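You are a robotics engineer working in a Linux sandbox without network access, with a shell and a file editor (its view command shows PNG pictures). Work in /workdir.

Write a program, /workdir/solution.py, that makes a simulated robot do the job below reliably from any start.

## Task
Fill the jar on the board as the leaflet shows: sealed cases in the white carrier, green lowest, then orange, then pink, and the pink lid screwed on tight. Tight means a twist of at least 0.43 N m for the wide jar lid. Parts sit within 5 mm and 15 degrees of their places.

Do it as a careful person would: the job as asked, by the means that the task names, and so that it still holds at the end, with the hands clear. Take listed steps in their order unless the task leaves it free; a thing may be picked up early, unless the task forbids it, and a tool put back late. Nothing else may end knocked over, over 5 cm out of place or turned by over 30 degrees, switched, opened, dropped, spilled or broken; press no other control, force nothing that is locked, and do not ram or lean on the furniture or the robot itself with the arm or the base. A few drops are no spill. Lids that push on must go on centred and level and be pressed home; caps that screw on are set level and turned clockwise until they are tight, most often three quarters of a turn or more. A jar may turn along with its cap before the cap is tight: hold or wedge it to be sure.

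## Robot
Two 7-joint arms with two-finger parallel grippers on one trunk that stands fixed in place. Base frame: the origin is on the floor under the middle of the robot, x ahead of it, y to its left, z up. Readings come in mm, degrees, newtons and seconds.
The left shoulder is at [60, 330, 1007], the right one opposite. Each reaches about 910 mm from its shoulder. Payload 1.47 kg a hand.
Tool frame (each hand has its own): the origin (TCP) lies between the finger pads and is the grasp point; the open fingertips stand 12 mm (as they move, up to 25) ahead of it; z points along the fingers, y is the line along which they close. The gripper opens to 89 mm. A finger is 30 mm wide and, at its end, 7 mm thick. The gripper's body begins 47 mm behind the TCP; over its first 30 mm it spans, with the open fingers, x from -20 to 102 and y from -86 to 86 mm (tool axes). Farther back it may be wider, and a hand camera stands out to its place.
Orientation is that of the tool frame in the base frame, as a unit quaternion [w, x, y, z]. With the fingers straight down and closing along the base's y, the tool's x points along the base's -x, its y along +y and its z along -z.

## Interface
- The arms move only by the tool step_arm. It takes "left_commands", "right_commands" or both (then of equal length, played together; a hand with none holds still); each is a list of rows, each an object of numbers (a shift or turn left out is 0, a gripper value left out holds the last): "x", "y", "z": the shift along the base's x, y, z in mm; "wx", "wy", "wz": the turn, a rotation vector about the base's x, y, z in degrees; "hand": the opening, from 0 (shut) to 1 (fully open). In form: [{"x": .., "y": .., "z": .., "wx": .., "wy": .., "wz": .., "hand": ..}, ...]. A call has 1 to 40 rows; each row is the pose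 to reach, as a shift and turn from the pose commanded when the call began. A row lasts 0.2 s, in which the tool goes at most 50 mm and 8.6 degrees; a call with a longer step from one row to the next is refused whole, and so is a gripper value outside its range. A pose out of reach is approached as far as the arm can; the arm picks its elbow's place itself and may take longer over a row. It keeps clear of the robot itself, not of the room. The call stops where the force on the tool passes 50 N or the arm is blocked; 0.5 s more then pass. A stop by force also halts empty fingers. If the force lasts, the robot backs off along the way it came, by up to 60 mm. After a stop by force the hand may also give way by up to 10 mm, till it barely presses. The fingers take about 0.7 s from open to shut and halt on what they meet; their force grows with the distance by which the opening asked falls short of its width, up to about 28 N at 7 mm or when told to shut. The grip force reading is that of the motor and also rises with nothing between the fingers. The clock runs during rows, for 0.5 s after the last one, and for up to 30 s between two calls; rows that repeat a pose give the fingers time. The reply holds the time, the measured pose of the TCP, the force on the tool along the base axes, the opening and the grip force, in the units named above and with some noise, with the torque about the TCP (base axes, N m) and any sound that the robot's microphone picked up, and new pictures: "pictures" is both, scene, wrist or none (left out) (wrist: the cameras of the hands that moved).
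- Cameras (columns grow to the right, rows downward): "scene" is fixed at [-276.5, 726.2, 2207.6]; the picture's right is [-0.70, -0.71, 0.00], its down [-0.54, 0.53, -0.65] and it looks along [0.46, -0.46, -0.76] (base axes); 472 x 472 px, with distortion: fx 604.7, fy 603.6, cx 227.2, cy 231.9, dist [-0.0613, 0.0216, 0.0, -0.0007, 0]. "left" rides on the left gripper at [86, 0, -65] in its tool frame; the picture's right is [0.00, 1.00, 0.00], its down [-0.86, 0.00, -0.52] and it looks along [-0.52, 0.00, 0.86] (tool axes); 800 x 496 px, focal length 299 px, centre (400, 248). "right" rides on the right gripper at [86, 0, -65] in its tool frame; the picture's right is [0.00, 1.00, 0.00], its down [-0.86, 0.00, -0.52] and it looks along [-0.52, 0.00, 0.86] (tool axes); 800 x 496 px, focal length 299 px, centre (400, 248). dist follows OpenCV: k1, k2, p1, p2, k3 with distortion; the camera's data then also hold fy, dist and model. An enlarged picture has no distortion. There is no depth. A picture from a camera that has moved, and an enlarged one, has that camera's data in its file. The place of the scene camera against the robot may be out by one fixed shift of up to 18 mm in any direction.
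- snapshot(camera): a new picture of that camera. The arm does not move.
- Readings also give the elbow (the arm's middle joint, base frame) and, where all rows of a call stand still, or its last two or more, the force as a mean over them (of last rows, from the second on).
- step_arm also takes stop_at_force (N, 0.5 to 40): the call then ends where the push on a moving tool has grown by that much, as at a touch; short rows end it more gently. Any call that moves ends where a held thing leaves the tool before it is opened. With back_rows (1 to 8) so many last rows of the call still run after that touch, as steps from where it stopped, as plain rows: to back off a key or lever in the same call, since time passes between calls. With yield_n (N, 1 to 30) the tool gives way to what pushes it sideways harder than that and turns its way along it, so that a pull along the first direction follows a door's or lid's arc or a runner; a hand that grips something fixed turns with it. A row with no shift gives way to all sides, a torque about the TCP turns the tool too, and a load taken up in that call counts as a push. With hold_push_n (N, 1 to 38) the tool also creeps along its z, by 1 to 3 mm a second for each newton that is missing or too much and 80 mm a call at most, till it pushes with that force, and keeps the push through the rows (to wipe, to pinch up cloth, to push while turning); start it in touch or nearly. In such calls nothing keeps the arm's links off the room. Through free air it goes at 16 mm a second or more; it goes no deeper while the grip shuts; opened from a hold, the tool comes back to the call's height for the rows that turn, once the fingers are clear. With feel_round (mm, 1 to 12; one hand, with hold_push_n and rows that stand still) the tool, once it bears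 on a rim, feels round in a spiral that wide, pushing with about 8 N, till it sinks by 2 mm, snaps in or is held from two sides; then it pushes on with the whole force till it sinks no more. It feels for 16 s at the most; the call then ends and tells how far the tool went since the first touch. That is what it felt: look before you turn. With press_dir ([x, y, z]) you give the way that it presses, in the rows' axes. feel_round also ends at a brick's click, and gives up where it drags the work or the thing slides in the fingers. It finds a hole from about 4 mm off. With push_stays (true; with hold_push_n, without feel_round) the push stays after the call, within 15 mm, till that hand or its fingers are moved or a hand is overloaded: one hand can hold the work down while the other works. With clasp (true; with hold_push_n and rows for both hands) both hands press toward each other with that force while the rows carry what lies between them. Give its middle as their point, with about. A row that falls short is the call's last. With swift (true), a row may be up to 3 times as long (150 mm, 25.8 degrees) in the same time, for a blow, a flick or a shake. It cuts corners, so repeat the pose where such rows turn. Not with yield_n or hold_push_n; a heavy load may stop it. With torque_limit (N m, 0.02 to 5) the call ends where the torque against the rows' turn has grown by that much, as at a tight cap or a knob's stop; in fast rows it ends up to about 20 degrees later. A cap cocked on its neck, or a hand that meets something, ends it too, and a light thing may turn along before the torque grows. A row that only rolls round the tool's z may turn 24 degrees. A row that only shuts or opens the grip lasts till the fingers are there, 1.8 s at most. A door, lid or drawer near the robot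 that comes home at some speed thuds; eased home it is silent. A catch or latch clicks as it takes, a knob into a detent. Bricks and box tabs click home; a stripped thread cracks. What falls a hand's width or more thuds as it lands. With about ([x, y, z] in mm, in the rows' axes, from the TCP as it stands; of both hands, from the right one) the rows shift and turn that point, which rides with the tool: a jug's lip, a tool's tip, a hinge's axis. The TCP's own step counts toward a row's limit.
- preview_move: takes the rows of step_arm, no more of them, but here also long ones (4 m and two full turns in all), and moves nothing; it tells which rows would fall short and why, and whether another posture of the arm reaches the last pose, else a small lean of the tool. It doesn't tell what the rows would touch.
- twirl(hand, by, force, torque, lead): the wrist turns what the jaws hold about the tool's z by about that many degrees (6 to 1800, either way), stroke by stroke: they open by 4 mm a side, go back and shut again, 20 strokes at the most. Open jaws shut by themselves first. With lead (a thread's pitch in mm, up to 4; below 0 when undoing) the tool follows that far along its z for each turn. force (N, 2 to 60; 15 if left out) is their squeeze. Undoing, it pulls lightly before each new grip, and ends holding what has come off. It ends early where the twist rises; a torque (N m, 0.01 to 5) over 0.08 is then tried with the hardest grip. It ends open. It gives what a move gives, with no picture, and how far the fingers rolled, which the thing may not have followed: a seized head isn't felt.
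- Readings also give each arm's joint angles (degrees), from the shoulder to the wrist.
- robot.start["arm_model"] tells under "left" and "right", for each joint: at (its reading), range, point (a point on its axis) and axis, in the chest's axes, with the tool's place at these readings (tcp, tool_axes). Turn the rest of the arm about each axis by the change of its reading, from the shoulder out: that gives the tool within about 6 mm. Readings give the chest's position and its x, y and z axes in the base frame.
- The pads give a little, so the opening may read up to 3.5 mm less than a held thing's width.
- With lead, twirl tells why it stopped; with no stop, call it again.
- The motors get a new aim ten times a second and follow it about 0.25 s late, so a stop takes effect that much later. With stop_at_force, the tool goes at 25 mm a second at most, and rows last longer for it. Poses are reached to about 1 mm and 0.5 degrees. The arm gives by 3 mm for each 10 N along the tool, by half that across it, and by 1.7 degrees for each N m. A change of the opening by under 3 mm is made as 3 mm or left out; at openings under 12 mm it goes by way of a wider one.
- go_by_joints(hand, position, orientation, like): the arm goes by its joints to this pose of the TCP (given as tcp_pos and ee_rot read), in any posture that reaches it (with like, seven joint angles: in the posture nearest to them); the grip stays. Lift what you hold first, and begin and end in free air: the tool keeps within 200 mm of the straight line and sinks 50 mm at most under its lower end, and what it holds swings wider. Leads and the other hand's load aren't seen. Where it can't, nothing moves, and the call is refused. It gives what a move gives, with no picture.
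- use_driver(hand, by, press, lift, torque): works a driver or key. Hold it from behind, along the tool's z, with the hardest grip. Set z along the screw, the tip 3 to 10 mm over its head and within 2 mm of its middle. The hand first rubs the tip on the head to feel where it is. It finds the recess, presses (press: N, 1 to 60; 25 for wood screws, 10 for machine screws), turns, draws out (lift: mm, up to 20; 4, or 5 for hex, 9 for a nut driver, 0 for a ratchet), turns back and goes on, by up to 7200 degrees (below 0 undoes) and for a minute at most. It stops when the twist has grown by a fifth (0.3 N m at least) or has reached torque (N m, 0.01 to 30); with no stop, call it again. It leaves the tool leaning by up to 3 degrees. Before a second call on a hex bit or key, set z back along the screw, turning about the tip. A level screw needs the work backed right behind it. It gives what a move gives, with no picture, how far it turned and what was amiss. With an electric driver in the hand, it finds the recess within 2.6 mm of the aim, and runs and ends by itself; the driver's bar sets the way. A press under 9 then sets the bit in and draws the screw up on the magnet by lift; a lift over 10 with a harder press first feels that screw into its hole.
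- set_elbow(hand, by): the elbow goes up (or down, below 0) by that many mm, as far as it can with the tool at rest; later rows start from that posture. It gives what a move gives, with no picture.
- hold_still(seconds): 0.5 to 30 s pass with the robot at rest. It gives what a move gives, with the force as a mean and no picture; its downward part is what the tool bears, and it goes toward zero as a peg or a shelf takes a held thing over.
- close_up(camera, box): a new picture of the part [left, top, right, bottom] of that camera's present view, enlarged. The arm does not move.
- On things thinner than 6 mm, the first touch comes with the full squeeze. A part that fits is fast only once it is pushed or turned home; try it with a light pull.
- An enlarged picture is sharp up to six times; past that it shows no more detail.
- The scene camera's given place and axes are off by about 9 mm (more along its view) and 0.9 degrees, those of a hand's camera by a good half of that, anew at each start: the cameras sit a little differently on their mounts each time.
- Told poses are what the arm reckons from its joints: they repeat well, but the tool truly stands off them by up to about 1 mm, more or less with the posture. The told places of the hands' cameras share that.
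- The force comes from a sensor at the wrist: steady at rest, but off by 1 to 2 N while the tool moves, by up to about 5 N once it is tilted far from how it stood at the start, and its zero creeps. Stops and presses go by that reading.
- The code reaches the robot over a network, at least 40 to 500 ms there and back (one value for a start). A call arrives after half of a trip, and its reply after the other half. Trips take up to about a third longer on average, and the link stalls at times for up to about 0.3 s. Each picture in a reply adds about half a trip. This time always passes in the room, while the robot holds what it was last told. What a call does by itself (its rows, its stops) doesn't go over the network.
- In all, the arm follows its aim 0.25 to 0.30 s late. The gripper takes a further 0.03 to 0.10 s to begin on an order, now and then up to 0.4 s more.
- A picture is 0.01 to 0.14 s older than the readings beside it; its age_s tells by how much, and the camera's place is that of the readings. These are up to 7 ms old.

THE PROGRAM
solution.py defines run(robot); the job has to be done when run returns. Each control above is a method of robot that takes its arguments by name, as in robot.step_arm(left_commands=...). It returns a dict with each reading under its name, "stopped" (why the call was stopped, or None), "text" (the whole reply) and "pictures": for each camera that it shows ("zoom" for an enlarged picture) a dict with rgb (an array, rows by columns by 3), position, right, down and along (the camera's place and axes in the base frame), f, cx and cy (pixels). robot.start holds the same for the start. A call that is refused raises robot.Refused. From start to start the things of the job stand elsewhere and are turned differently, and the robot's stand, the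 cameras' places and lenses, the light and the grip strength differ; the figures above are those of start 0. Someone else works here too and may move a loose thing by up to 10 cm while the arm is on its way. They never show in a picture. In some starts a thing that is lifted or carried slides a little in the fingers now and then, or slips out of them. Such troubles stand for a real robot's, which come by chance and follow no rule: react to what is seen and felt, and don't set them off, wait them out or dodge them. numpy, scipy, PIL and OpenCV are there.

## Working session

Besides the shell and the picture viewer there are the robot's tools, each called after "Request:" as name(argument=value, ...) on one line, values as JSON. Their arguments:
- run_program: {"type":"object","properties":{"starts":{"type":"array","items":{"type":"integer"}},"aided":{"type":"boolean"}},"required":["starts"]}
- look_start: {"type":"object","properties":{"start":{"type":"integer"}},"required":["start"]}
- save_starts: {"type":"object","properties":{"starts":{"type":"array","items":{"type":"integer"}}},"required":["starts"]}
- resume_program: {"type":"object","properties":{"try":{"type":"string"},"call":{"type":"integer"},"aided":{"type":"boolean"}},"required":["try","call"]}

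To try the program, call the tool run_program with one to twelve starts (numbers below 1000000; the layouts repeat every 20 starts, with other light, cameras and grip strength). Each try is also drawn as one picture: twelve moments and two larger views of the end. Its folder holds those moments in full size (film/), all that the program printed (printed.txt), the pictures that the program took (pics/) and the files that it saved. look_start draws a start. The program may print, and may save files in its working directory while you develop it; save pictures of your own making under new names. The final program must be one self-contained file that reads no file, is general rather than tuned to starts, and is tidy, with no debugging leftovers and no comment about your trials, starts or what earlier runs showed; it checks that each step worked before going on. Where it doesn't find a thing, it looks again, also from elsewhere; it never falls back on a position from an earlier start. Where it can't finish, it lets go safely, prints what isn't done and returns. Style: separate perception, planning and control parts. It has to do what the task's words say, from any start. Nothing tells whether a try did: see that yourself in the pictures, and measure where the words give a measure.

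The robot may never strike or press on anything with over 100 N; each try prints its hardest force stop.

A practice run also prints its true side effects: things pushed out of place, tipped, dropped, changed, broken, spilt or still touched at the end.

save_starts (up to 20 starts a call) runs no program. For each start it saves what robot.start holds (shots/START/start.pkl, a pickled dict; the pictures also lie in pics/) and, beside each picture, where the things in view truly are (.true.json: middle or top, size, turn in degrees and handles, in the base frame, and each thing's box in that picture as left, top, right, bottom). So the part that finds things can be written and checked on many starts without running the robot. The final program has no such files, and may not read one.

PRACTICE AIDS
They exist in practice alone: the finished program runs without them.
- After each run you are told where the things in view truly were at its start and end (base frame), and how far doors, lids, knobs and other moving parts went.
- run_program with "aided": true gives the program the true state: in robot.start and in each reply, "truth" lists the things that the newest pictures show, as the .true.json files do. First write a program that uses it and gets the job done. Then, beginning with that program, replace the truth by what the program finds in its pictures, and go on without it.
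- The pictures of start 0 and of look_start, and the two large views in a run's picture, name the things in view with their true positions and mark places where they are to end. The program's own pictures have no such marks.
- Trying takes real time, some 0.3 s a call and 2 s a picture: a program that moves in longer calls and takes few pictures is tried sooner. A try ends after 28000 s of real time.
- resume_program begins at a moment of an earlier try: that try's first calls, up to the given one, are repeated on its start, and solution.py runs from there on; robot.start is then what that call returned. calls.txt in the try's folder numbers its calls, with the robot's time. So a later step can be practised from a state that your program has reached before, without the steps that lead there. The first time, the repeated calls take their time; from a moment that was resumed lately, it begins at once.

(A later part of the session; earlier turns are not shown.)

```bash
cd /workdir; wc -l src/*.py dev/debug.py; cat src/k_job.py
```

```text
  161 src/a_geometry.py
   95 src/b_parts.py
  186 src/c_core.py
   35 src/d_calib.py
   90 src/e_models.py
  231 src/f_find.py
  148 src/g_scene.py
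   59 src/h_reach.py
  241 src/i_plan.py
  136 src/j_control.py
  445 src/k_job.py
  143 dev/debug.py
 1970 total
# =====================================================================================
# The job
# =====================================================================================

# Places for the left hand, mirrored for the right: to look for the board, and to wait.
FIRST_LOOKOUTS = [(330, 170, 1100), (450, 170, 1130), (400, 280, 1080)]
PARKING = (280, 390, 1280)
# Places over the board to look from: arm, x and y in the board's frame, turn of the hand against the arm.
LOOKOUTS = [("left", (-50, 130), 25), ("right", (-50, -130), 25), ("right", (-90, -250), 90),
            ("left", (-90, 250), 90), ("left", (-20, 60), 160), ("right", (-60, -60), 160)]
# How often each step may be taken while one layer is packed.
TRIES = {"survey": 3, "recover": 20, "place_carrier": 8, "pack_case": 18, "lift_carrier": 3, "set_right": 6,
         "centre_carrier": 2, "close_jar": 6}


class Job:
    def __init__(self, robot):
        start = robot.start
        chest = Pose(start["chest position"], np.transpose(start["chest axes"]))
        self.chains = {name: Chain(start["arm_model"][name], chest) for name in SIDES}
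        self.arms = {name: Arm(robot, name) for name in SIDES}
        self.arm = self.arms["right"]  # the one at work; the other is parked
        self.scene = Scene()
        self.planner = Planner(self.scene, self.chains)
        self.layer = 0  # the one that is being packed
        self.surveyed = self.tight = self.troubled = False

    # ---- Getting about ---------------------------------------------------------------

    def travel(self, arm, goal):
        points = hand_wires(round(arm.opening))
        if arm.held:
            points = np.r_[points, arm.grip.local(arm.held.part.wires)]
        route = goal and self.planner.route(arm.name, arm.joints, goal, points)
        if not route:
            raise Trouble(f"the {arm.name} arm has no free way")
        for pose, joints in route:
            arm.swing(pose, joints)

    def downward(self, arm, place, swivel, pitch=0.0):
        """The tool pointing down at a place, swivelled outward from the line of its arm."""
        yaw = bearing(place - self.chains[arm.name].shoulder) + SIDES[arm.name] * swivel
        return Pose(place, turn([0, 0, yaw]) @ DOWN @ turn([0, pitch, 0]))

    def park(self, arm):
        goal = self.downward(arm, np.multiply(PARKING, [1, SIDES[arm.name], 1]), 60)
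        if not arm.aim.near(goal, 10, 10):
            self.travel(arm, goal)

    def send(self, name, goal, opening):
        """Put an arm to work at or near a pose in free air, with the other one parked."""
        for arm in self.arms.values():
            if arm.name != name:
                self.park(arm)
        self.arm = self.arms[name]
        if goal is None or not self.arm.aim.near(goal, 30, 25):
            self.travel(self.arm, goal)
        self.arm.set_opening(opening)

    def hover_for(self, move):
        """Send the arm of a move over its thing; returns that pose."""
        if move is None:
            raise Trouble("no way was found to reach the jar")
        hover = self.planner.hover(move.arm, move.thing.part, move.grip, move.thing.pose)
        self.send(move.arm, hover, move.thing.part.opening)
        return hover

    def arm_order(self):
        return sorted(SIDES, key=lambda name: name != self.arm.name)

    def rise(self):
        """Go straight up to the height of travel."""
        arm = self.arm
        clear = arm.aim.backed(STAND_OFF)
        top = self.planner.raised(arm.name, clear, overhang(arm.held.part, arm.grip) if arm.held else 0.0)
        top = top or clear.at_height(self.scene.board.p[2] + HOVER)
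        if clear.p[2] < top.p[2]:
            arm.glide(clear, top)
        elif arm.aim.p[2] < top.p[2] - 5:
            arm.glide(clear)

    # ---- Looking ---------------------------------------------------------------------

    def find_board(self):
        for place in FIRST_LOOKOUTS:
            for arm in sorted(self.arms.values(), key=lambda arm: abs(arm.pose.p[1])):
                goal = self.downward(arm, np.multiply(place, [1, SIDES[arm.name], 1]), 30)
                arm.swing(goal, self.chains[arm.name].solve(goal))
                arm.set_opening(FULL_OPENING)
            fit = find_board([arm.look() for arm in self.arms.values()])
            if fit.support > 0.25:
                return fit.pose
        raise Trouble("the board with the jar was not found")

    def look_out(self, name, place, swivel):
        goal = self.downward(self.arms[name], self.scene.board.apply([*place, 250]), swivel, 12)
        self.send(name, self.chains[name].leaned_in(goal, goal.p, 24), FULL_OPENING)
        view = self.arm.look()
        view.board_chroma = self.arm.board_chroma = board_chroma(view, self.scene.board)
        return view

    def survey(self):
        """Find the board, then the jar closely from two sides, and all that lies about."""
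        self.scene.board = self.find_board()
        wide, close = [], []
        for lookout in LOOKOUTS[:2]:
            wide.append(self.look_out(*lookout))
            close.append(self.arm.look_at(self.scene.board.apply(45 * UP), 95))
        fit = fit_jar(close, fit_jar(wide, self.scene.board, (5, 5, 5, 0, 0, 1)).pose)
        if fit.support < 0.25:
            raise Trouble("the jar was not seen clearly")
        self.scene.board = fit.pose
        for view in wide:
            self.scene.update(view)
        self.surveyed = True

    def search(self, kind):
        """The loose things of a kind; where none is known, they are looked for from place after place."""
        for lookout in LOOKOUTS:
            if not self.scene.lying(kind):
                self.scene.update(self.look_out(*lookout))
                self.scene.margin = 150.0
        if not self.scene.lying(kind):
            raise Trouble(f"no {Thing(kind, None).name} was found")
        return sorted(self.scene.lying(kind), key=lambda thing: np.linalg.norm(thing.pose.p - self.arm.pose.p))

    def gauge_grip(self, view):
        """See how the thing sits in the fingers."""
        arm = self.arm
        fit = self.scene.model(arm.held.kind).fit([view.within(arm.pose)], arm.grip.inverse(), (3, 0.7, 3, 2, 6, 2),
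                                                  (4, 2.5, 1.8, 1.2, 0.8))
        if fit.support < SURE:
            raise Trouble(f"the {arm.held.name} is not seen where it should be in the fingers")
        arm.grip, arm.held.pose = fit.pose.inverse(), arm.pose * fit.pose

    def gauge_jar(self, view):
        fit = fit_jar([view], self.scene.board, (3, 3, 1, 0, 0, 1))
        if fit.support < 0.25:
            raise Trouble("the jar is not seen where it was")
        self.scene.board = fit.pose

    def gauge_carrier(self, view, carrier):
        fit = self.scene.model("carrier").fit([view], carrier.pose, (2.5, 2.5, 0.7, 0, 0, 4), (4, 2.5, 1.8, 1.2, 0.8))
        if fit.support < 0.35:
            self.scene.forget(carrier)
            raise Trouble("the carrier is not seen where it was")
        carrier.pose = fit.pose

    def gauge_lid(self):
        """See how the lid sits on the jar; returns its pose in the board's frame."""
        board = self.scene.board
        fit = find_lid_on_jar(self.arm.look_at(board.apply(JAR_HEIGHT * UP), 80).within(board))
        if fit.support < 0.3:
            raise Trouble("the lid is not seen on the jar")
        self.scene.lid = Thing("lid", board * fit.pose)
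        return fit.pose

    def inspect(self, carrier):
        """See, from over it, how the carrier stands and how its topmost cases lie."""
        view = self.arm.look_at(carrier.middle, 66)
        self.gauge_carrier(view, carrier)
        self.scene.read_bays(view, carrier, self.layer)

    def look_into_jar(self):
        scene = self.scene
        self.hover_for(next(self.planner.holds(Thing("carrier", scene.board * CARRIER_SEATS[0]), self.arm_order()), None))
        view = self.arm.look_at(scene.board.apply(60 * UP), 85)
        scene.read_jar(view, self.layer)
        if scene.carrier and not scene.lid:
            self.gauge_jar(view.behind(scene.carrier.solids))

    # ---- Taking and leaving ----------------------------------------------------------

    def approach(self, kind, plan):
        """Hover over a thing of this kind that was just seen to be there; returns the move planned for it."""
        things, confirmed = self.search(kind), False
        for _ in range(4):
            move = plan(things)
            if move is None:
                for thing in things:
                    self.scene.forget(thing)
                raise Trouble(f"no way was found to take the {things[0].name}")
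            hover = self.hover_for(move)
            if confirmed:
                return move, hover
            self.scene.forget(move.thing)
            self.scene.update(self.arm.look(), within=260)
            confirmed = any(np.linalg.norm(seen.pose.p - move.thing.pose.p) < 30 for seen in self.scene.lying(kind))
            if confirmed and kind in LAYERS:
                self.scene.update(self.arm.look_at(self.search(kind)[0].middle, 42), kinds=[kind])
            things = self.search(kind)[:1]
        raise Trouble(f"the {things[0].name} is not seen in the same place twice")

    def close_in(self, move):
        """Go from just before a thing till it is between the fingers."""
        tool = move.thing.pose * move.grip
        self.arm.glide(tool.backed(STAND_OFF - 12))
        if self.arm.feel(tool, 6) > 2.5:
            raise Blocked(f"the fingers met something on their way to the {move.thing.name}")

    def take(self, kind, plan):
        """Pick up a loose thing of this kind; returns the move planned for it."""
        move, hover = self.approach(kind, plan)
        arm, thing, way = self.arm, move.thing, [hover]
        try:
            for _ in range(3):
                arm.glide(*way, (thing.pose * move.grip).backed(STAND_OFF))
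                view = arm.look_at(thing.middle, thing.part.radius + 8)
                fit = self.scene.model(kind).fit([view], thing.pose, (3, 3, 3, 6, 6, 5))
                if fit.support < SURE:
                    raise Trouble(f"the {thing.name} is no longer where it was seen")
                believed, thing.pose, way = thing.pose, fit.pose.levelled() if fit.pose.tilt < 3.5 else fit.pose, []
                if not self.planner.has_room(thing, thing.pose * move.grip, 0.5):
                    raise Trouble(f"the {thing.name} lies otherwise than it seemed")
                if thing.pose.near(believed, 3.5, 6):
                    break
            self.close_in(move)
            arm.seize(thing, move.grip)
        except Blocked:
            self.planner.failed.append((arm.name, thing.pose * move.grip))
            raise
        finally:
            self.scene.forget(thing)
        arm.glide(arm.aim.backed(STAND_OFF), hover)
        return move

    def bring(self, goal):
        """Carry the held thing till it hovers over a pose."""
        hover = self.planner.hover(self.arm.name, self.arm.held.part, self.arm.grip, goal)
        self.travel(self.arm, hover)
        return hover

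    def bring_to_jar(self, goal):
        """Carry the held carrier or lid to just over the jar's mouth; returns the goal as seen from there."""
        arm, seat = self.arm, self.scene.board.inverse() * goal
        self.bring(goal)
        view = arm.look_at(self.scene.board.apply(90 * UP), 100)
        self.gauge_grip(view)
        self.gauge_jar(view.behind(arm.held.solids))
        arm.glide(self.planner.over_mouth(arm.name, arm.held.part, arm.grip, self.scene.board * seat))
        return self.scene.board * seat

    def lay_down(self, rest):
        """Leave the held thing on the board, where it will rest in this pose."""
        arm = self.arm
        hover, tool = self.bring(rest), rest * arm.grip
        arm.glide(tool.backed(STAND_OFF), tool.shifted(10 * UP))
        arm.feel(tool.shifted(-1.5 * UP), 4)
        self.scene.loose.insert(0, arm.release(arm.held.part.opening))
        arm.glide(arm.aim.backed(STAND_OFF), hover)

    def get_clear(self):
        """End with an empty hand, clear of everything."""
        arm = self.arm
        self.rise()
        if arm.held:
            rest = next(self.planner.rests(arm.name, arm.held, arm.grip, [np.eye(3)], 12), None)
            if rest is None:
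                raise Trouble(f"there is no room to put the {arm.held.name} down")
            self.lay_down(rest)

    # ---- The carrier -----------------------------------------------------------------

    def place_carrier(self):
        seats = [self.scene.board * seat for seat in CARRIER_SEATS]
        move = self.take("carrier", lambda things: self.planner.knob_move(things[0], seats, self.arm_order()))
        self.stand_carrier(self.bring_to_jar(move.goal))

    def stand_carrier(self, seat):
        """Lower the held carrier onto the jar's floor and leave it there."""
        arm = self.arm
        if arm.feel((seat * arm.grip).shifted(-1.5 * UP), 4) > 6:
            raise Trouble("the carrier did not go down into the jar")
        self.scene.carrier = arm.release(CARRIER.opening)
        self.rise()
        self.look_into_jar()

    def seize_carrier(self, move):
        """Take hold of the carrier in the jar."""
        self.hover_for(move)
        self.gauge_carrier(self.arm.look_at(move.thing.middle, 66), move.thing)
        self.arm.glide((move.thing.pose * move.grip).backed(STAND_OFF))
        self.close_in(move)
        self.arm.seize(move.thing, move.grip)
        self.scene.carrier = None

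    def centre_carrier(self):
        self.seize_carrier(next(self.planner.holds(self.scene.carrier, self.arm_order()), None))
        arm, seat = self.arm, self.scene.carrier_seat(self.arm.held.pose)
        arm.glide(arm.aim.shifted(4 * UP), (seat * arm.grip).shifted(4 * UP))
        self.stand_carrier(seat)

    def lift_carrier(self):
        move = self.planner.unpacking(self.crooked(SEATED), self.arm_order())
        self.seize_carrier(move)
        self.rise()
        self.lay_down(move.goal)

    # ---- The cases -------------------------------------------------------------------

    def crooked(self, limits):
        return [place for place in self.scene.crooked(limits) if place[0] == self.layer]

    def pack_case(self):
        """Put one case into a bay, or else lay it so that it can go in next."""
        scene, planner = self.scene, self.planner
        self.layer, colour = next((layer, colour) for layer, colour in enumerate(LAYERS) if scene.missing(colour))
        move = self.take(colour, lambda cases: planner.case_move(cases, self.layer, self.arm_order()))
        if move.bay is None:
            self.lay_down(move.goal)
            return
        arm, hover = self.arm, self.bring(move.goal)
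        view = arm.look_at(scene.carrier.pose.apply(55 * UP), 66)
        self.gauge_grip(view)
        if not planner.suits_bay(arm.grip):
            raise Trouble(f"the {colour} case has shifted in the fingers")
        self.gauge_carrier(view.behind(arm.held.solids), scene.carrier)
        seat = scene.seat(self.layer, move.bay)
        mouth = planner.over_mouth(arm.name, CASE, arm.grip, seat)
        arm.glide(mouth)
        if arm.feel(planner.in_bay(arm.grip, seat), 4) > 5:
            raise Trouble(f"the {colour} case did not go down its bay")
        arm.release(CASE_WIDTH + 4.5)
        arm.glide(mouth, hover)
        self.inspect(scene.carrier)
        if (self.layer, move.bay) not in scene.packed:
            raise Trouble(f"the {colour} case is not seen in its bay")
        if scene.full():
            self.look_into_jar()

    def set_right(self):
        """Turn and slide crooked cases onto their seats with the fingertips; the carrier stands on the board."""
        carrier = self.search("carrier")[0]
        self.hover_for(next(self.planner.holds(carrier, self.arm_order()), None))
        self.inspect(carrier)
        for place in ((self.layer, bay) for bay in BAYS):
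            plan = place in self.crooked(SET_RIGHT) and self.planner.pressing(carrier, carrier.pose, place,
                                                                              self.arm_order())
            if plan:
                self.press(*plan)
                self.inspect(carrier)

    def press(self, name, hover, start, end):
        self.send(name, hover, PRESS_OPENING)
        arm = self.arm
        arm.glide(hover, start.backed(8))
        if arm.feel(start.backed(-3), 3) > 6:
            raise Trouble("the fingers met something on their way to a crooked case")
        arm.rub(end.at_height(arm.aim.p[2]), 5)
        arm.glide(end.backed(STAND_OFF), hover)
        arm.set_opening(CASE.opening)

    # ---- The lid ---------------------------------------------------------------------

    def place_lid(self):
        """Set the lid on the jar's neck; returns the grip, in which the open fingers stay."""
        seats = [self.scene.board * Pose.level(LID_LOOSE * UP, yaw) for yaw in range(0, 360, 30)]
        move = self.take("lid", lambda things: self.planner.knob_move(things[0], seats, self.arm_order()))
        seat = self.bring_to_jar(move.goal)
        if abs(self.arm.feel((seat * self.arm.grip).shifted(-8 * UP), 5) - 8) > 4:
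            raise Trouble("the lid did not go onto the jar's neck")
        self.scene.lid = self.arm.release(LID.opening)
        return self.arm.grip

    def reach_for_lid(self):
        """Bring the open fingers to the knob of the lid on the jar; returns the grip."""
        move = next(self.planner.holds(self.scene.lid, self.arm_order()), None)
        self.hover_for(move)
        self.arm.glide((move.thing.pose * move.grip).backed(STAND_OFF))
        self.close_in(move)
        return move.grip

    def close_jar(self):
        """Screw the lid on; if it sits askew or does not run down its thread, take it off again."""
        grip = self.reach_for_lid() if self.scene.lid else self.place_lid()
        arm, before = self.arm, self.gauge_lid()
        if before.near(Pose(LID_LOOSE * UP), 6.5, 3):
            twist = arm.screw(540, 1.3 * LID_TIGHT, LID_PITCH)
            arm.set_opening(LID.opening)
            after = self.gauge_lid()
            if after.tilt < 1.5 and after.p[2] < max(before.p[2] - 1.5, LID_HOME + 1.5):
                self.tight = twist > 1.05 * LID_TIGHT
                self.rise()
                return
        arm.screw(-400, 1.0, LID_PITCH)
        if arm.opening < LID.width + 3:
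            arm.seize(self.scene.lid, grip)
            self.scene.lid = None
        raise Trouble("the lid did not sit right on the jar")

    # ---- The whole -------------------------------------------------------------------

    def recover(self):
        self.get_clear()
        self.look_into_jar()

    def agenda(self):
        """The steps that the state of the work calls for. Only the last of them can't be done without."""
        scene = self.scene
        if not self.surveyed:
            return [self.survey]
        if self.troubled:
            return [self.recover]
        if scene.lid:
            return [] if self.tight else [self.close_jar]
        if not scene.carrier:
            return [self.set_right, self.place_carrier] if self.crooked(SET_RIGHT) else [self.place_carrier]
        steps = [self.lift_carrier] if not scene.missing(LAYERS[self.layer]) and self.crooked(SEATED) else []
        if not scene.full():
            return steps + [self.pack_case]
        return steps + ([self.centre_carrier, self.close_jar] if scene.off_centre() else [self.close_jar])

    def attempt(self, step):
        try:
            step()
            self.troubled = False
        except (Trouble, ValueError, cv2.error) as trouble:  # the latter two where a picture gives too little to go on
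            print(f"Trouble: {trouble}.")
            self.troubled = True

    def work(self):
        tried = collections.Counter()
        while steps := [step for step in self.agenda() if tried[step.__name__, self.layer] < TRIES[step.__name__]]:
            tried[steps[0].__name__, self.layer] += 1
            self.attempt(steps[0])

    def leave(self):
        if self.surveyed:
            self.get_clear()
            self.park(self.arm)

    def left_undone(self):
        scene = self.scene
        left = [] if scene.carrier else ["the carrier is not in the jar"]
        left += [f"{scene.missing(colour)} {colour} case(s) not packed" for colour in LAYERS if scene.missing(colour)]
        left += [f"a {LAYERS[layer]} case is not seen to sit in its place" for layer, _ in scene.crooked(ALLOWED)]
        return left if self.tight else left + ["the lid is not screwed on tight"]


def run(robot):
    job = Job(robot)
    job.work()
    job.attempt(job.leave)
    left = job.left_undone()
    print(f"Not done: {'; '.join(left)}." if left else "Done: the jar is filled and its lid is tight.")
```

```bash
cd /workdir; cat src/a_geometry.py src/b_parts.py src/c_core.py src/d_calib.py
```

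```text
"""Fill the jar as the leaflet shows: carrier in, green, orange and pink cases, lid on tight.

Lengths are in mm, angles in degrees, and places in the robot's base frame unless said otherwise.
The file has five parts: geometry, perception, planning, control and the job itself.
"""
import collections
import copy
import functools
import itertools
import re
from dataclasses import dataclass, field, replace

import cv2
import numpy as np
from scipy import ndimage
from scipy.spatial import ConvexHull
from scipy.spatial.transform import Rotation

# =====================================================================================
# Geometry
# =====================================================================================

UP = np.array([0.0, 0.0, 1.0])


def unit(v):
    v = np.asarray(v, float)
    return v / (np.linalg.norm(v, axis=-1, keepdims=True) + 1e-12)


def wrap(angle, period=360.0):
    return (angle + period / 2) % period - period / 2


def heading(angle):
    """Level unit vector(s) at the given angle(s) from x."""
    a = np.radians(angle)
    return np.stack([np.cos(a), np.sin(a), np.zeros_like(a)], axis=-1)


def bearing(v):
    return float(np.degrees(np.arctan2(v[1], v[0])))


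def grid(*axes):
    return np.stack(np.meshgrid(*axes, indexing="ij"), axis=-1).reshape(-1, len(axes))


def span(half, step):
    return np.arange(-round(half / step), round(half / step) + 1) * step


def turn(rotvec):
    return Rotation.from_rotvec(np.asarray(rotvec, float), degrees=True).as_matrix()


def rotvec(matrix):
    return Rotation.from_matrix(matrix).as_rotvec(degrees=True)


class Pose:
    """A rigid frame: origin `p` and axes as the columns of `R`."""

    def __init__(self, p=(0, 0, 0), R=None):
        self.p = np.array(p, float)
        self.R = np.eye(3) if R is None else np.array(R, float)

    @staticmethod
    def level(p, yaw=0.0):
        return Pose(p, turn([0, 0, yaw]))

    def __mul__(self, other):
        return Pose(self.apply(other.p), self.R @ other.R)

    def inverse(self):
        return Pose(-self.p @ self.R, self.R.T)

    def apply(self, points):
        return np.asarray(points, float) @ self.R.T + self.p

    def local(self, points):
        return (np.asarray(points, float) - self.p) @ self.R

    def shifted(self, shift):
        return Pose(self.p + shift, self.R)

    def at_height(self, z):
        return Pose([self.p[0], self.p[1], z], self.R)

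    def stepped(self, step):
        """This frame shifted by step[:3] and turned about its origin by step[3:]."""
        return Pose(self.p + step[:3], turn(step[3:6]) @ self.R)

    def step_to(self, other):
        return np.r_[other.p - self.p, rotvec(other.R @ self.R.T)]

    def way_to(self, other, count):
        """Evenly spaced frames on the straight way to another, which is the last of them."""
        step = self.step_to(other)
        return [self.stepped(step * (k + 1) / count) for k in range(count)]

    def near(self, other, mm, degrees):
        step = self.step_to(other)
        return np.linalg.norm(step[:3]) <= mm and np.linalg.norm(step[3:]) <= degrees

    def backed(self, distance):
        """This frame drawn back along its own z."""
        return self.shifted(-distance * self.R[:, 2])

    def levelled(self):
        return Pose.level(self.p, self.yaw)

    @property
    def yaw(self):
        """Turn about the vertical that is left when the tilt is taken out."""
        return float(np.degrees(np.arctan2(self.R[1, 0] - self.R[0, 1], self.R[0, 0] + self.R[1, 1])))

    @property
    def tilt(self):
        return float(np.degrees(np.arccos(np.clip(self.R[2, 2], -1, 1))))


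class Solid:
    """A convex body, given by its corners."""

    def __init__(self, corners):
        self.corners = np.asarray(corners, float)
        self.hull = ConvexHull(self.corners)
        self.planes = np.unique(self.hull.equations.round(4), axis=0)
        self.bounds = self.corners.min(0), self.corners.max(0)

    def wires(self, spacing=6.0):
        """Points along the edges and across the faces."""
        pairs = {tuple(sorted(pair)) for face in self.hull.simplices for pair in itertools.combinations(face, 2)}
        points = np.concatenate([np.linspace(a, b, int(np.linalg.norm(b - a) / spacing) + 2)
                                 for a, b in self.corners[np.array(sorted(pairs))]])
        return points[np.unique(np.round(points * 2 / spacing), axis=0, return_index=True)[1]]

    def touches(self, points, margin):
        """Whether any of the points lies in the body, grown by the margin."""
        points = points[np.all((points > self.bounds[0] - margin) & (points < self.bounds[1] + margin), axis=1)]
        return bool(np.any((points @ self.planes[:, :3].T + self.planes[:, 3]).max(1) < margin))

    def hides(self, points, eye, margin):
        """Whether the body, grown by the margin, lies between each point and the eye."""
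        here = points @ self.planes[:, :3].T + self.planes[:, 3] - margin
        there = self.planes[:, :3] @ eye + self.planes[:, 3] - margin
        crossing = here / np.where(here == there, 1e-9, here - there)
        enter = np.where(here > 0, np.where(there < 0, crossing, 2), 0).max(1)
        leave = np.where((here <= 0) & (there > 0), crossing, 1).min(1)
        return enter < leave


def box(x, y, z):
    return Solid(grid(x, y, z))


def spindle(profile, sides, centre=(0, 0, 0), phase=0.0):
    """A body of rotation about z with the given (radius, height) pairs."""
    ring = heading(phase + np.arange(sides) * 360.0 / sides)
    return Solid(np.concatenate([radius * ring + z * UP + centre for radius, z in profile]))
# ---- The parts and the gripper -------------------------------------------------------

# Board frame: origin on its top under the jar's axis, x across the board away from the robot.
BOARD_X, BOARD_Y, BOARD_THICKNESS = (-195.0, 75.0), (-280.0, 280.0), 11.0
JAR_HEIGHT, JAR_FLOOR, JAR_MOUTH, JAR_RADIUS = 98.0, 4.0, 54.0, 63.0
JAR_BODY = spindle([(JAR_RADIUS, 0), (JAR_RADIUS, 80), (58, JAR_HEIGHT)], 24)
JAR_FOOT = spindle([(60.6, 0), (60.6, JAR_FLOOR)], 8, phase=22.5)
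CHOCKS = [Solid(Pose.level([0, 0, 0], angle).apply(grid((57, 67), (-17.5, 17.5), (0, 7))))
          for angle in (45, 135, 225, 315)]
BOARD_SLAB = box(BOARD_X, BOARD_Y, (-BOARD_THICKNESS, 0))
TABLE = box((-600, 600), (-900, 900), (-100, -BOARD_THICKNESS))

# Carrier frame: origin under the middle of its disc, x through the middle of a bay.
CARRIER_HEIGHT, CARRIER_FLOOR = 89.0, 3.0
BAYS, BAY_ANGLES, BAY_RADIUS = range(3), (0.0, 120.0, 240.0), 27.5
CARRIER_DISC = spindle([(50.5, 0), (50.5, CARRIER_FLOOR)], 60)
CARRIER_POST = spindle([(15.1, CARRIER_FLOOR), (15.1, 57)], 3, phase=60)
CARRIER_KNOB = spindle([(6.4, 57), (8, 87), (6.9, CARRIER_HEIGHT)], 24)
CARRIER_PINS = [spindle([(1.85, CARRIER_FLOOR), (1.85, 59), (0.9, 60)], 8,
                        turn([0, 0, angle]) @ [44.3, side * 18.25, 0])
                for angle in BAY_ANGLES for side in (1, -1)]

# Lid frame: origin in the middle of its lower rim.
LID_SKIRT, LID_HEIGHT = 18.0, 42.0
LID_TIGHT, LID_PITCH = 0.43, 3.5  # N m, and mm a turn
LID_LOOSE, LID_HOME = 88.8, 85.2  # height of its rim over the board when set on the jar, and when tight
LID_CAP = spindle([(59.1, 0), (59.35, LID_SKIRT - 1.1), (58.2, LID_SKIRT)], 60)
LID_KNOB = spindle([(13.5, LID_SKIRT), (14, LID_HEIGHT - 3), (11.5, LID_HEIGHT)], 24)

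# Case frame: origin in its middle, x toward the sealed side, z through the sealed top.
CASE_WIDTH, CASE_HEIGHT = 34.7, 18.2
LAYERS = ("green", "orange", "pink")


def rounded_box(half_width, half_height, corner, edge):
    corners = []
    for quarter, swing, rise, side in itertools.product(range(4), range(0, 91, 18), range(0, 91, 30), (1, -1)):
        middle = (half_width - corner) * np.sqrt(2) * heading(45 + 90 * quarter)
        radius = corner - edge + edge * np.cos(np.radians(rise))
        height = half_height - edge + edge * np.sin(np.radians(rise))
        corners.append(middle + radius * heading(90 * quarter + swing) + side * height * UP)
    return Solid(corners)


CASE_BODY = rounded_box(CASE_WIDTH / 2, CASE_HEIGHT / 2, 7.3, 3.0)


@dataclass(eq=False)
class Part:
    """What the hand has to know of a kind of part."""
    solids: list
    middle: float   # height of its middle in its own frame
    radius: float   # of a ball about that middle that holds all of it
    width: float    # between the fingers that hold it
    opening: float  # of the fingers on their way to it

    def __post_init__(self):
        self.wires = np.concatenate([solid.wires() for solid in self.solids])
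        self.footprint = np.linalg.norm(self.wires[:, :2], axis=1).max()


CASE = Part([CASE_BODY], 0.0, 26.0, CASE_WIDTH, 45.0)
CARRIER = Part([CARRIER_DISC, CARRIER_POST, CARRIER_KNOB] + CARRIER_PINS, 35.0, 62.0, 15.7, 34.0)
LID = Part([LID_CAP, LID_KNOB], 14.0, 62.0, 27.5, 46.0)
PARTS = {"carrier": CARRIER, "lid": LID, **dict.fromkeys(LAYERS, CASE)}

# The leaflet shows the carrier with one bay toward the robot.
CARRIER_SEATS = [Pose.level([0, 0, JAR_FLOOR], 180.0 + angle) for angle in BAY_ANGLES]


def case_seat(layer, bay):
    """The place of a case in the carrier's frame, with its seal outward."""
    angle = BAY_ANGLES[bay]
    return Pose.level(BAY_RADIUS * heading(angle) + (CARRIER_FLOOR + (layer + 0.5) * CASE_HEIGHT) * UP, angle)


# Tool frame: origin between the pads, x toward the camera, z along the fingers.
FULL_OPENING = 88.8
DOWN = turn([0, 180, 0])
HAND_BODY = [box((-22, 22), (-52, 52), (-80, -47)), box((-60, 45), (-52, 52), (-250, -80)),
             box((72, 106), (-22, 22), (-100, -58)), box((20, 100), (-12, 12), (-125, -75))]


def fingertip(opening):
    """How far the fingertips stand ahead of the TCP."""
    return 25.0 - (opening / 2 - 10.0) ** 2 / 89.0


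def finger_solids(opening):
    """Pad, back plate and links of both fingers."""
    inner, tip = opening / 2, fingertip(opening)
    pad = grid((-15.2, 15.2), (inner, inner + 7), (tip - 40, tip))
    plate = grid((-8, 8), (inner, inner + 14), (tip - 42, tip - 11))
    links = np.r_[grid((-8, 8), (inner, inner + 15.5), [tip - 41]), grid((-8, 8), (10, 59 + opening / 3), (-47, -77))]
    return [Solid(corners * [1, side, 1]) for side in (1, -1) for corners in (pad, plate, links)]
# =====================================================================================
# Perception: pictures and the fitting of outlines
# =====================================================================================


class View:
    """A picture and the pose of the camera that took it (x right, y down, z ahead)."""

    def __init__(self, picture, camera, screens=(), board_chroma=(0.25, -0.32)):
        self.camera = camera
        self.screens = list(screens)  # (solid, pose) of what is in the way
        self.board_chroma = np.array(board_chroma)
        self.f = float(picture["f"])
        self.centre = np.array([picture["cx"], picture["cy"]], float) - 0.5
        self.rgb = np.asarray(picture["rgb"], np.float32)
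        self.size = np.array(self.rgb.shape[1::-1])
        self.smooth = cv2.GaussianBlur(self.rgb, (0, 0), 0.8) + np.float32(0.04 * np.percentile(self.rgb[::4, ::4], 90) + 1)
        self.log = np.log(self.smooth)

    def within(self, frame):
        """The same view, with all places counted in another frame."""
        view, back = copy.copy(self), frame.inverse()
        view.camera = back * self.camera
        view.screens = [(solid, back * where) for solid, where in self.screens]
        return view

    def behind(self, screens):
        """The same view, with more things that may be in the way."""
        view = copy.copy(self)
        view.screens = self.screens + list(screens)
        return view

    def project(self, points):
        q = self.camera.local(points)
        return self.centre + self.f * q[..., :2] / np.maximum(q[..., 2:], 1e-3)

    def rays(self, pixels):
        q = (np.asarray(pixels, float) - self.centre) / self.f
        return np.concatenate([q, np.ones_like(q[..., :1])], axis=-1) @ self.camera.R.T

    def on_level(self, pixels, z):
        """Where the rays through these pixels meet the height z."""
        rays = self.rays(pixels)
        return self.camera.p + rays * (z - self.camera.p[2]) / np.minimum(rays[..., 2:], -1e-3)

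    def scale(self, point):
        """Pixels per mm at a point."""
        return self.f / max(self.camera.local(point)[2], 1.0)

    def shows(self, pixels, margin=2):
        return np.all((pixels >= margin) & (pixels <= self.size - 1 - margin), axis=-1)

    def sees(self, points):
        """Which points have nothing between them and the camera."""
        seen = np.ones(len(points), bool)
        for solid, where in self.screens:
            seen &= ~solid.hides(where.local(points), where.local(self.camera.p), 1.0)
        return seen


def sample(image, pixels):
    """Bilinear samples of an image at an array of pixel places (..., 2)."""
    pixels = np.asarray(pixels, np.float32)
    flat = pixels.reshape(-1, 2)
    padded = np.zeros((-(-len(flat) // 512) * 512, 2), np.float32)
    padded[:len(flat)] = flat
    values = cv2.remap(image, padded.reshape(-1, 512, 2), None, cv2.INTER_LINEAR,
                       borderMode=cv2.BORDER_REPLICATE)
    return values.reshape(len(padded), -1)[:len(flat)].reshape(pixels.shape[:-1] + image.shape[2:])


@dataclass
class Outline:
    """Points on the edges of a thing, in its own frame."""
    points: np.ndarray
    tangents: np.ndarray
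    outward: np.ndarray   # any direction that leads from the thing across the edge
    contrast: np.ndarray  # expected change of log colour on the way out; zero if unknown

    def __getitem__(self, keep):
        return Outline(self.points[keep], self.tangents[keep], self.outward[keep], self.contrast[keep])

    def __add__(self, other):
        return Outline(*(np.concatenate([a, b]) for a, b in zip(vars(self).values(), vars(other).values())))

    def __len__(self):
        return len(self.points)


GAMMA = 2.2  # a lens blurs light, not pixel values
BRIGHTER = np.ones(3) / np.sqrt(3)
ANY = np.zeros(3)


def line(start, end, count, outward, contrast=ANY):
    points = np.linspace(np.array(start, float), np.array(end, float), count)
    same = np.ones((count, 1))
    return Outline(points, same * unit(points[-1] - points[0]), same * outward, same * contrast)


def circle(radius, z, count, contrast=ANY):
    angles = np.arange(count) * 360.0 / count
    return Outline(radius * heading(angles) + z * UP, heading(angles + 90), heading(angles),
                   np.ones((count, 1)) * contrast)


def joined(outlines):
    outlines = list(outlines)
    return sum(outlines[1:], outlines[0])


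def project_outline(view, pose, outline):
    """Pixel places of an outline and its outward normals in the picture."""
    pixels = view.project(pose.apply(outline.points))
    along = unit(view.project(pose.apply(outline.points + 0.05 * outline.tangents)) - pixels)
    normals = np.stack([along[:, 1], -along[:, 0]], axis=1)
    out = view.project(pose.apply(outline.points + 0.05 * outline.outward)) - pixels
    return pixels, normals * np.where((normals * out).sum(1) < 0, -1, 1)[:, None]


def find_edges(view, pixels, normals, contrast, reach, width):
    """For each point the offset (px) along its normal to the best edge, and that edge's strength."""
    spacing = max(0.5, reach / 16)
    offsets = span(reach + 6 * spacing, spacing)
    sideways = np.linspace(-width, width, 5)[:, None, None, None] * (normals[:, ::-1] * [1, -1])[:, None]
    places = pixels[:, None] + offsets[:, None] * normals[:, None] + sideways
    profiles = sample(view.smooth, places).mean(0) ** GAMMA
    slopes = ndimage.gaussian_filter1d(profiles, 1.4, axis=1, order=1, mode="nearest") * 3.5 / GAMMA
    slopes = (slopes / ndimage.gaussian_filter1d(profiles, 6.0 / spacing, axis=1, mode="nearest"))[:, 5:-5]
    offsets = offsets[5:-5]
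    known = contrast.any(1)[:, None]
    strength = np.where(known, (slopes * contrast[:, None]).sum(2), np.linalg.norm(slopes, axis=2))
    peaks = (strength[:, 1:-1] >= strength[:, :-2]) & (strength[:, 1:-1] >= strength[:, 2:])
    nearness = np.exp(-0.8 * (offsets[1:-1] / reach) ** 2)
    best = np.argmax(np.where(peaks, strength[:, 1:-1] * nearness, -1), axis=1) + 1
    rows = np.arange(len(best))
    before, at, after = (strength[rows, best + k] for k in (-1, 0, 1))
    vertex = np.clip(0.5 * (after - before) / (2 * at - before - after + 1e-9), -0.5, 0.5)
    return offsets[best] + vertex * spacing, np.where(peaks[rows, best - 1], np.maximum(at, 0), 0)


@dataclass
class Fit:
    pose: Pose
    support: float  # share of the outline that lies on an edge of the picture


def fit_outline(views, outline_of, pose, freedom, reaches, faint=0.08, tolerance=0.4):
    """Move a pose till the thing's outline lies on the edges of the pictures.

    outline_of(view, pose) gives the outline that a view should show. `freedom` holds the spread
    allowed for the shift and the turn about the first pose, `reaches` how far (mm) edges are sought
    in each round, and `faint` the strength below which an edge counts less.
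    """
    first, support = pose, 0.0
    stiffness = np.r_[1 / np.maximum(np.array(freedom, float), 1e-3), 1 / 0.15] ** 2
    for reach in reaches:
        rows, misses, weights = [], [], []
        for view in views:
            outline = outline_of(view, pose)
            pixels, normals = project_outline(view, pose, outline)
            seen = view.shows(pixels, 3)
            if not seen.any():
                continue
            outline, pixels, normals = outline[seen], pixels[seen], normals[seen]
            scale = view.scale(pose.apply(outline.points.mean(0)))
            offsets, strength = find_edges(view, pixels, normals, outline.contrast,
                                           max(reach * scale, 1.5), max(0.6 * scale, 1.0))
            columns = [((view.project(pose.stepped(step).apply(outline.points)) - pixels) * normals).sum(1)
                       for step in 0.01 * np.eye(6)]
            # The last column lets the whole outline swell a little, as blur makes it do.
            rows.append(np.c_[np.array(columns).T / (0.01 * scale), np.ones(len(pixels))])
            misses.append(offsets / scale)
            weights.append(strength ** 2 / (strength ** 2 + faint ** 2))
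        if not rows:
            return Fit(pose, 0.0)
        rows, misses, weights = map(np.concatenate, (rows, misses, weights))
        strayed, step = np.r_[first.step_to(pose), 0], np.zeros(7)
        for width in (reach, reach / 2, reach / 3, reach / 4, reach / 4):
            width = max(width, tolerance / 2)
            w = weights / (1 + ((misses - rows @ step) / width) ** 2) ** 2 / (2 * width) ** 2
            step = np.linalg.solve(rows.T @ (rows * w[:, None]) + np.diag(stiffness),
                                   rows.T @ (w * misses) - stiffness * strayed)
        pose = pose.stepped(step)
        support = float(np.mean(weights * np.exp(-0.5 * ((misses - rows @ step) / tolerance) ** 2)))
    return Fit(pose, support)
# =====================================================================================
# Perception: where a hand's camera truly sits
# =====================================================================================

NOMINAL_MOUNT = Pose([86.3, 0.0, -64.8], turn([0, -31.15, 0]) @ turn([0, 0, 90]))

# Edges of a fully open finger as its camera sees them, in the tool frame: ends, points, way out.
FINGER_EDGES = (
    ((8.0, 44.7, 11.3), (-11.0, 44.7, 11.3), 12, (0, -1, 0.3)),
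    ((-15.0, 44.53, 6.0), (-15.0, 44.52, -22.0), 16, (-0.3, -1, 0)),
    ((15.15, 51.85, 9.0), (15.15, 51.88, 1.6), 8, (0.3, 1, 0)),
    ((7.65, 58.4, -1.0), (7.65, 58.49, -17.5), 12, (0.3, 1, 0)),
    ((14.45, 48.0, 11.12), (14.45, 50.8, 11.12), 4, (1, 0, 1)),
)


def measure_mount(pictures):
    """The camera's pose in the tool frame, from the outline of the open fingers in its pictures."""
    views = [View(picture, NOMINAL_MOUNT) for picture in pictures]
    outline = joined(line(np.multiply(a, mirror), np.multiply(b, mirror), count, np.multiply(out, mirror), BRIGHTER)
                     for mirror in ((1, 1, 1), (1, -1, 1)) for a, b, count, out in FINGER_EDGES)
    normals = project_outline(views[0], Pose(), outline)[1]
    shift = np.zeros(3)
    for across, along, step, gap in ((18, 40, 1.5, 4), (2, 3, 0.5, 2)):
        shifts = shift + grid(span(across, step), span(across, step), span(along, 1.5 * step)) @ NOMINAL_MOUNT.R.T
        pixels = views[0].project(outline.points + shifts[:, None])
        score = 0
        for view in views:
            grey = cv2.GaussianBlur(view.log.mean(2), (0, 0), 1.0)
            rise = sample(grey, pixels + gap * normals) - sample(grey, pixels - gap * normals)
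            score = score + np.clip(rise, -0.7, 0.7).mean(1)
        shift = shifts[np.argmax(score)]
    fit = fit_outline(views, lambda view, pose: outline, Pose(shift), [6, 6, 8, 1.2, 1.2, 1.2],
                      [1.5, 1.0, 0.7, 0.5], faint=0.15, tolerance=0.2)
    return Fit(fit.pose.inverse() * NOMINAL_MOUNT, fit.support)
```

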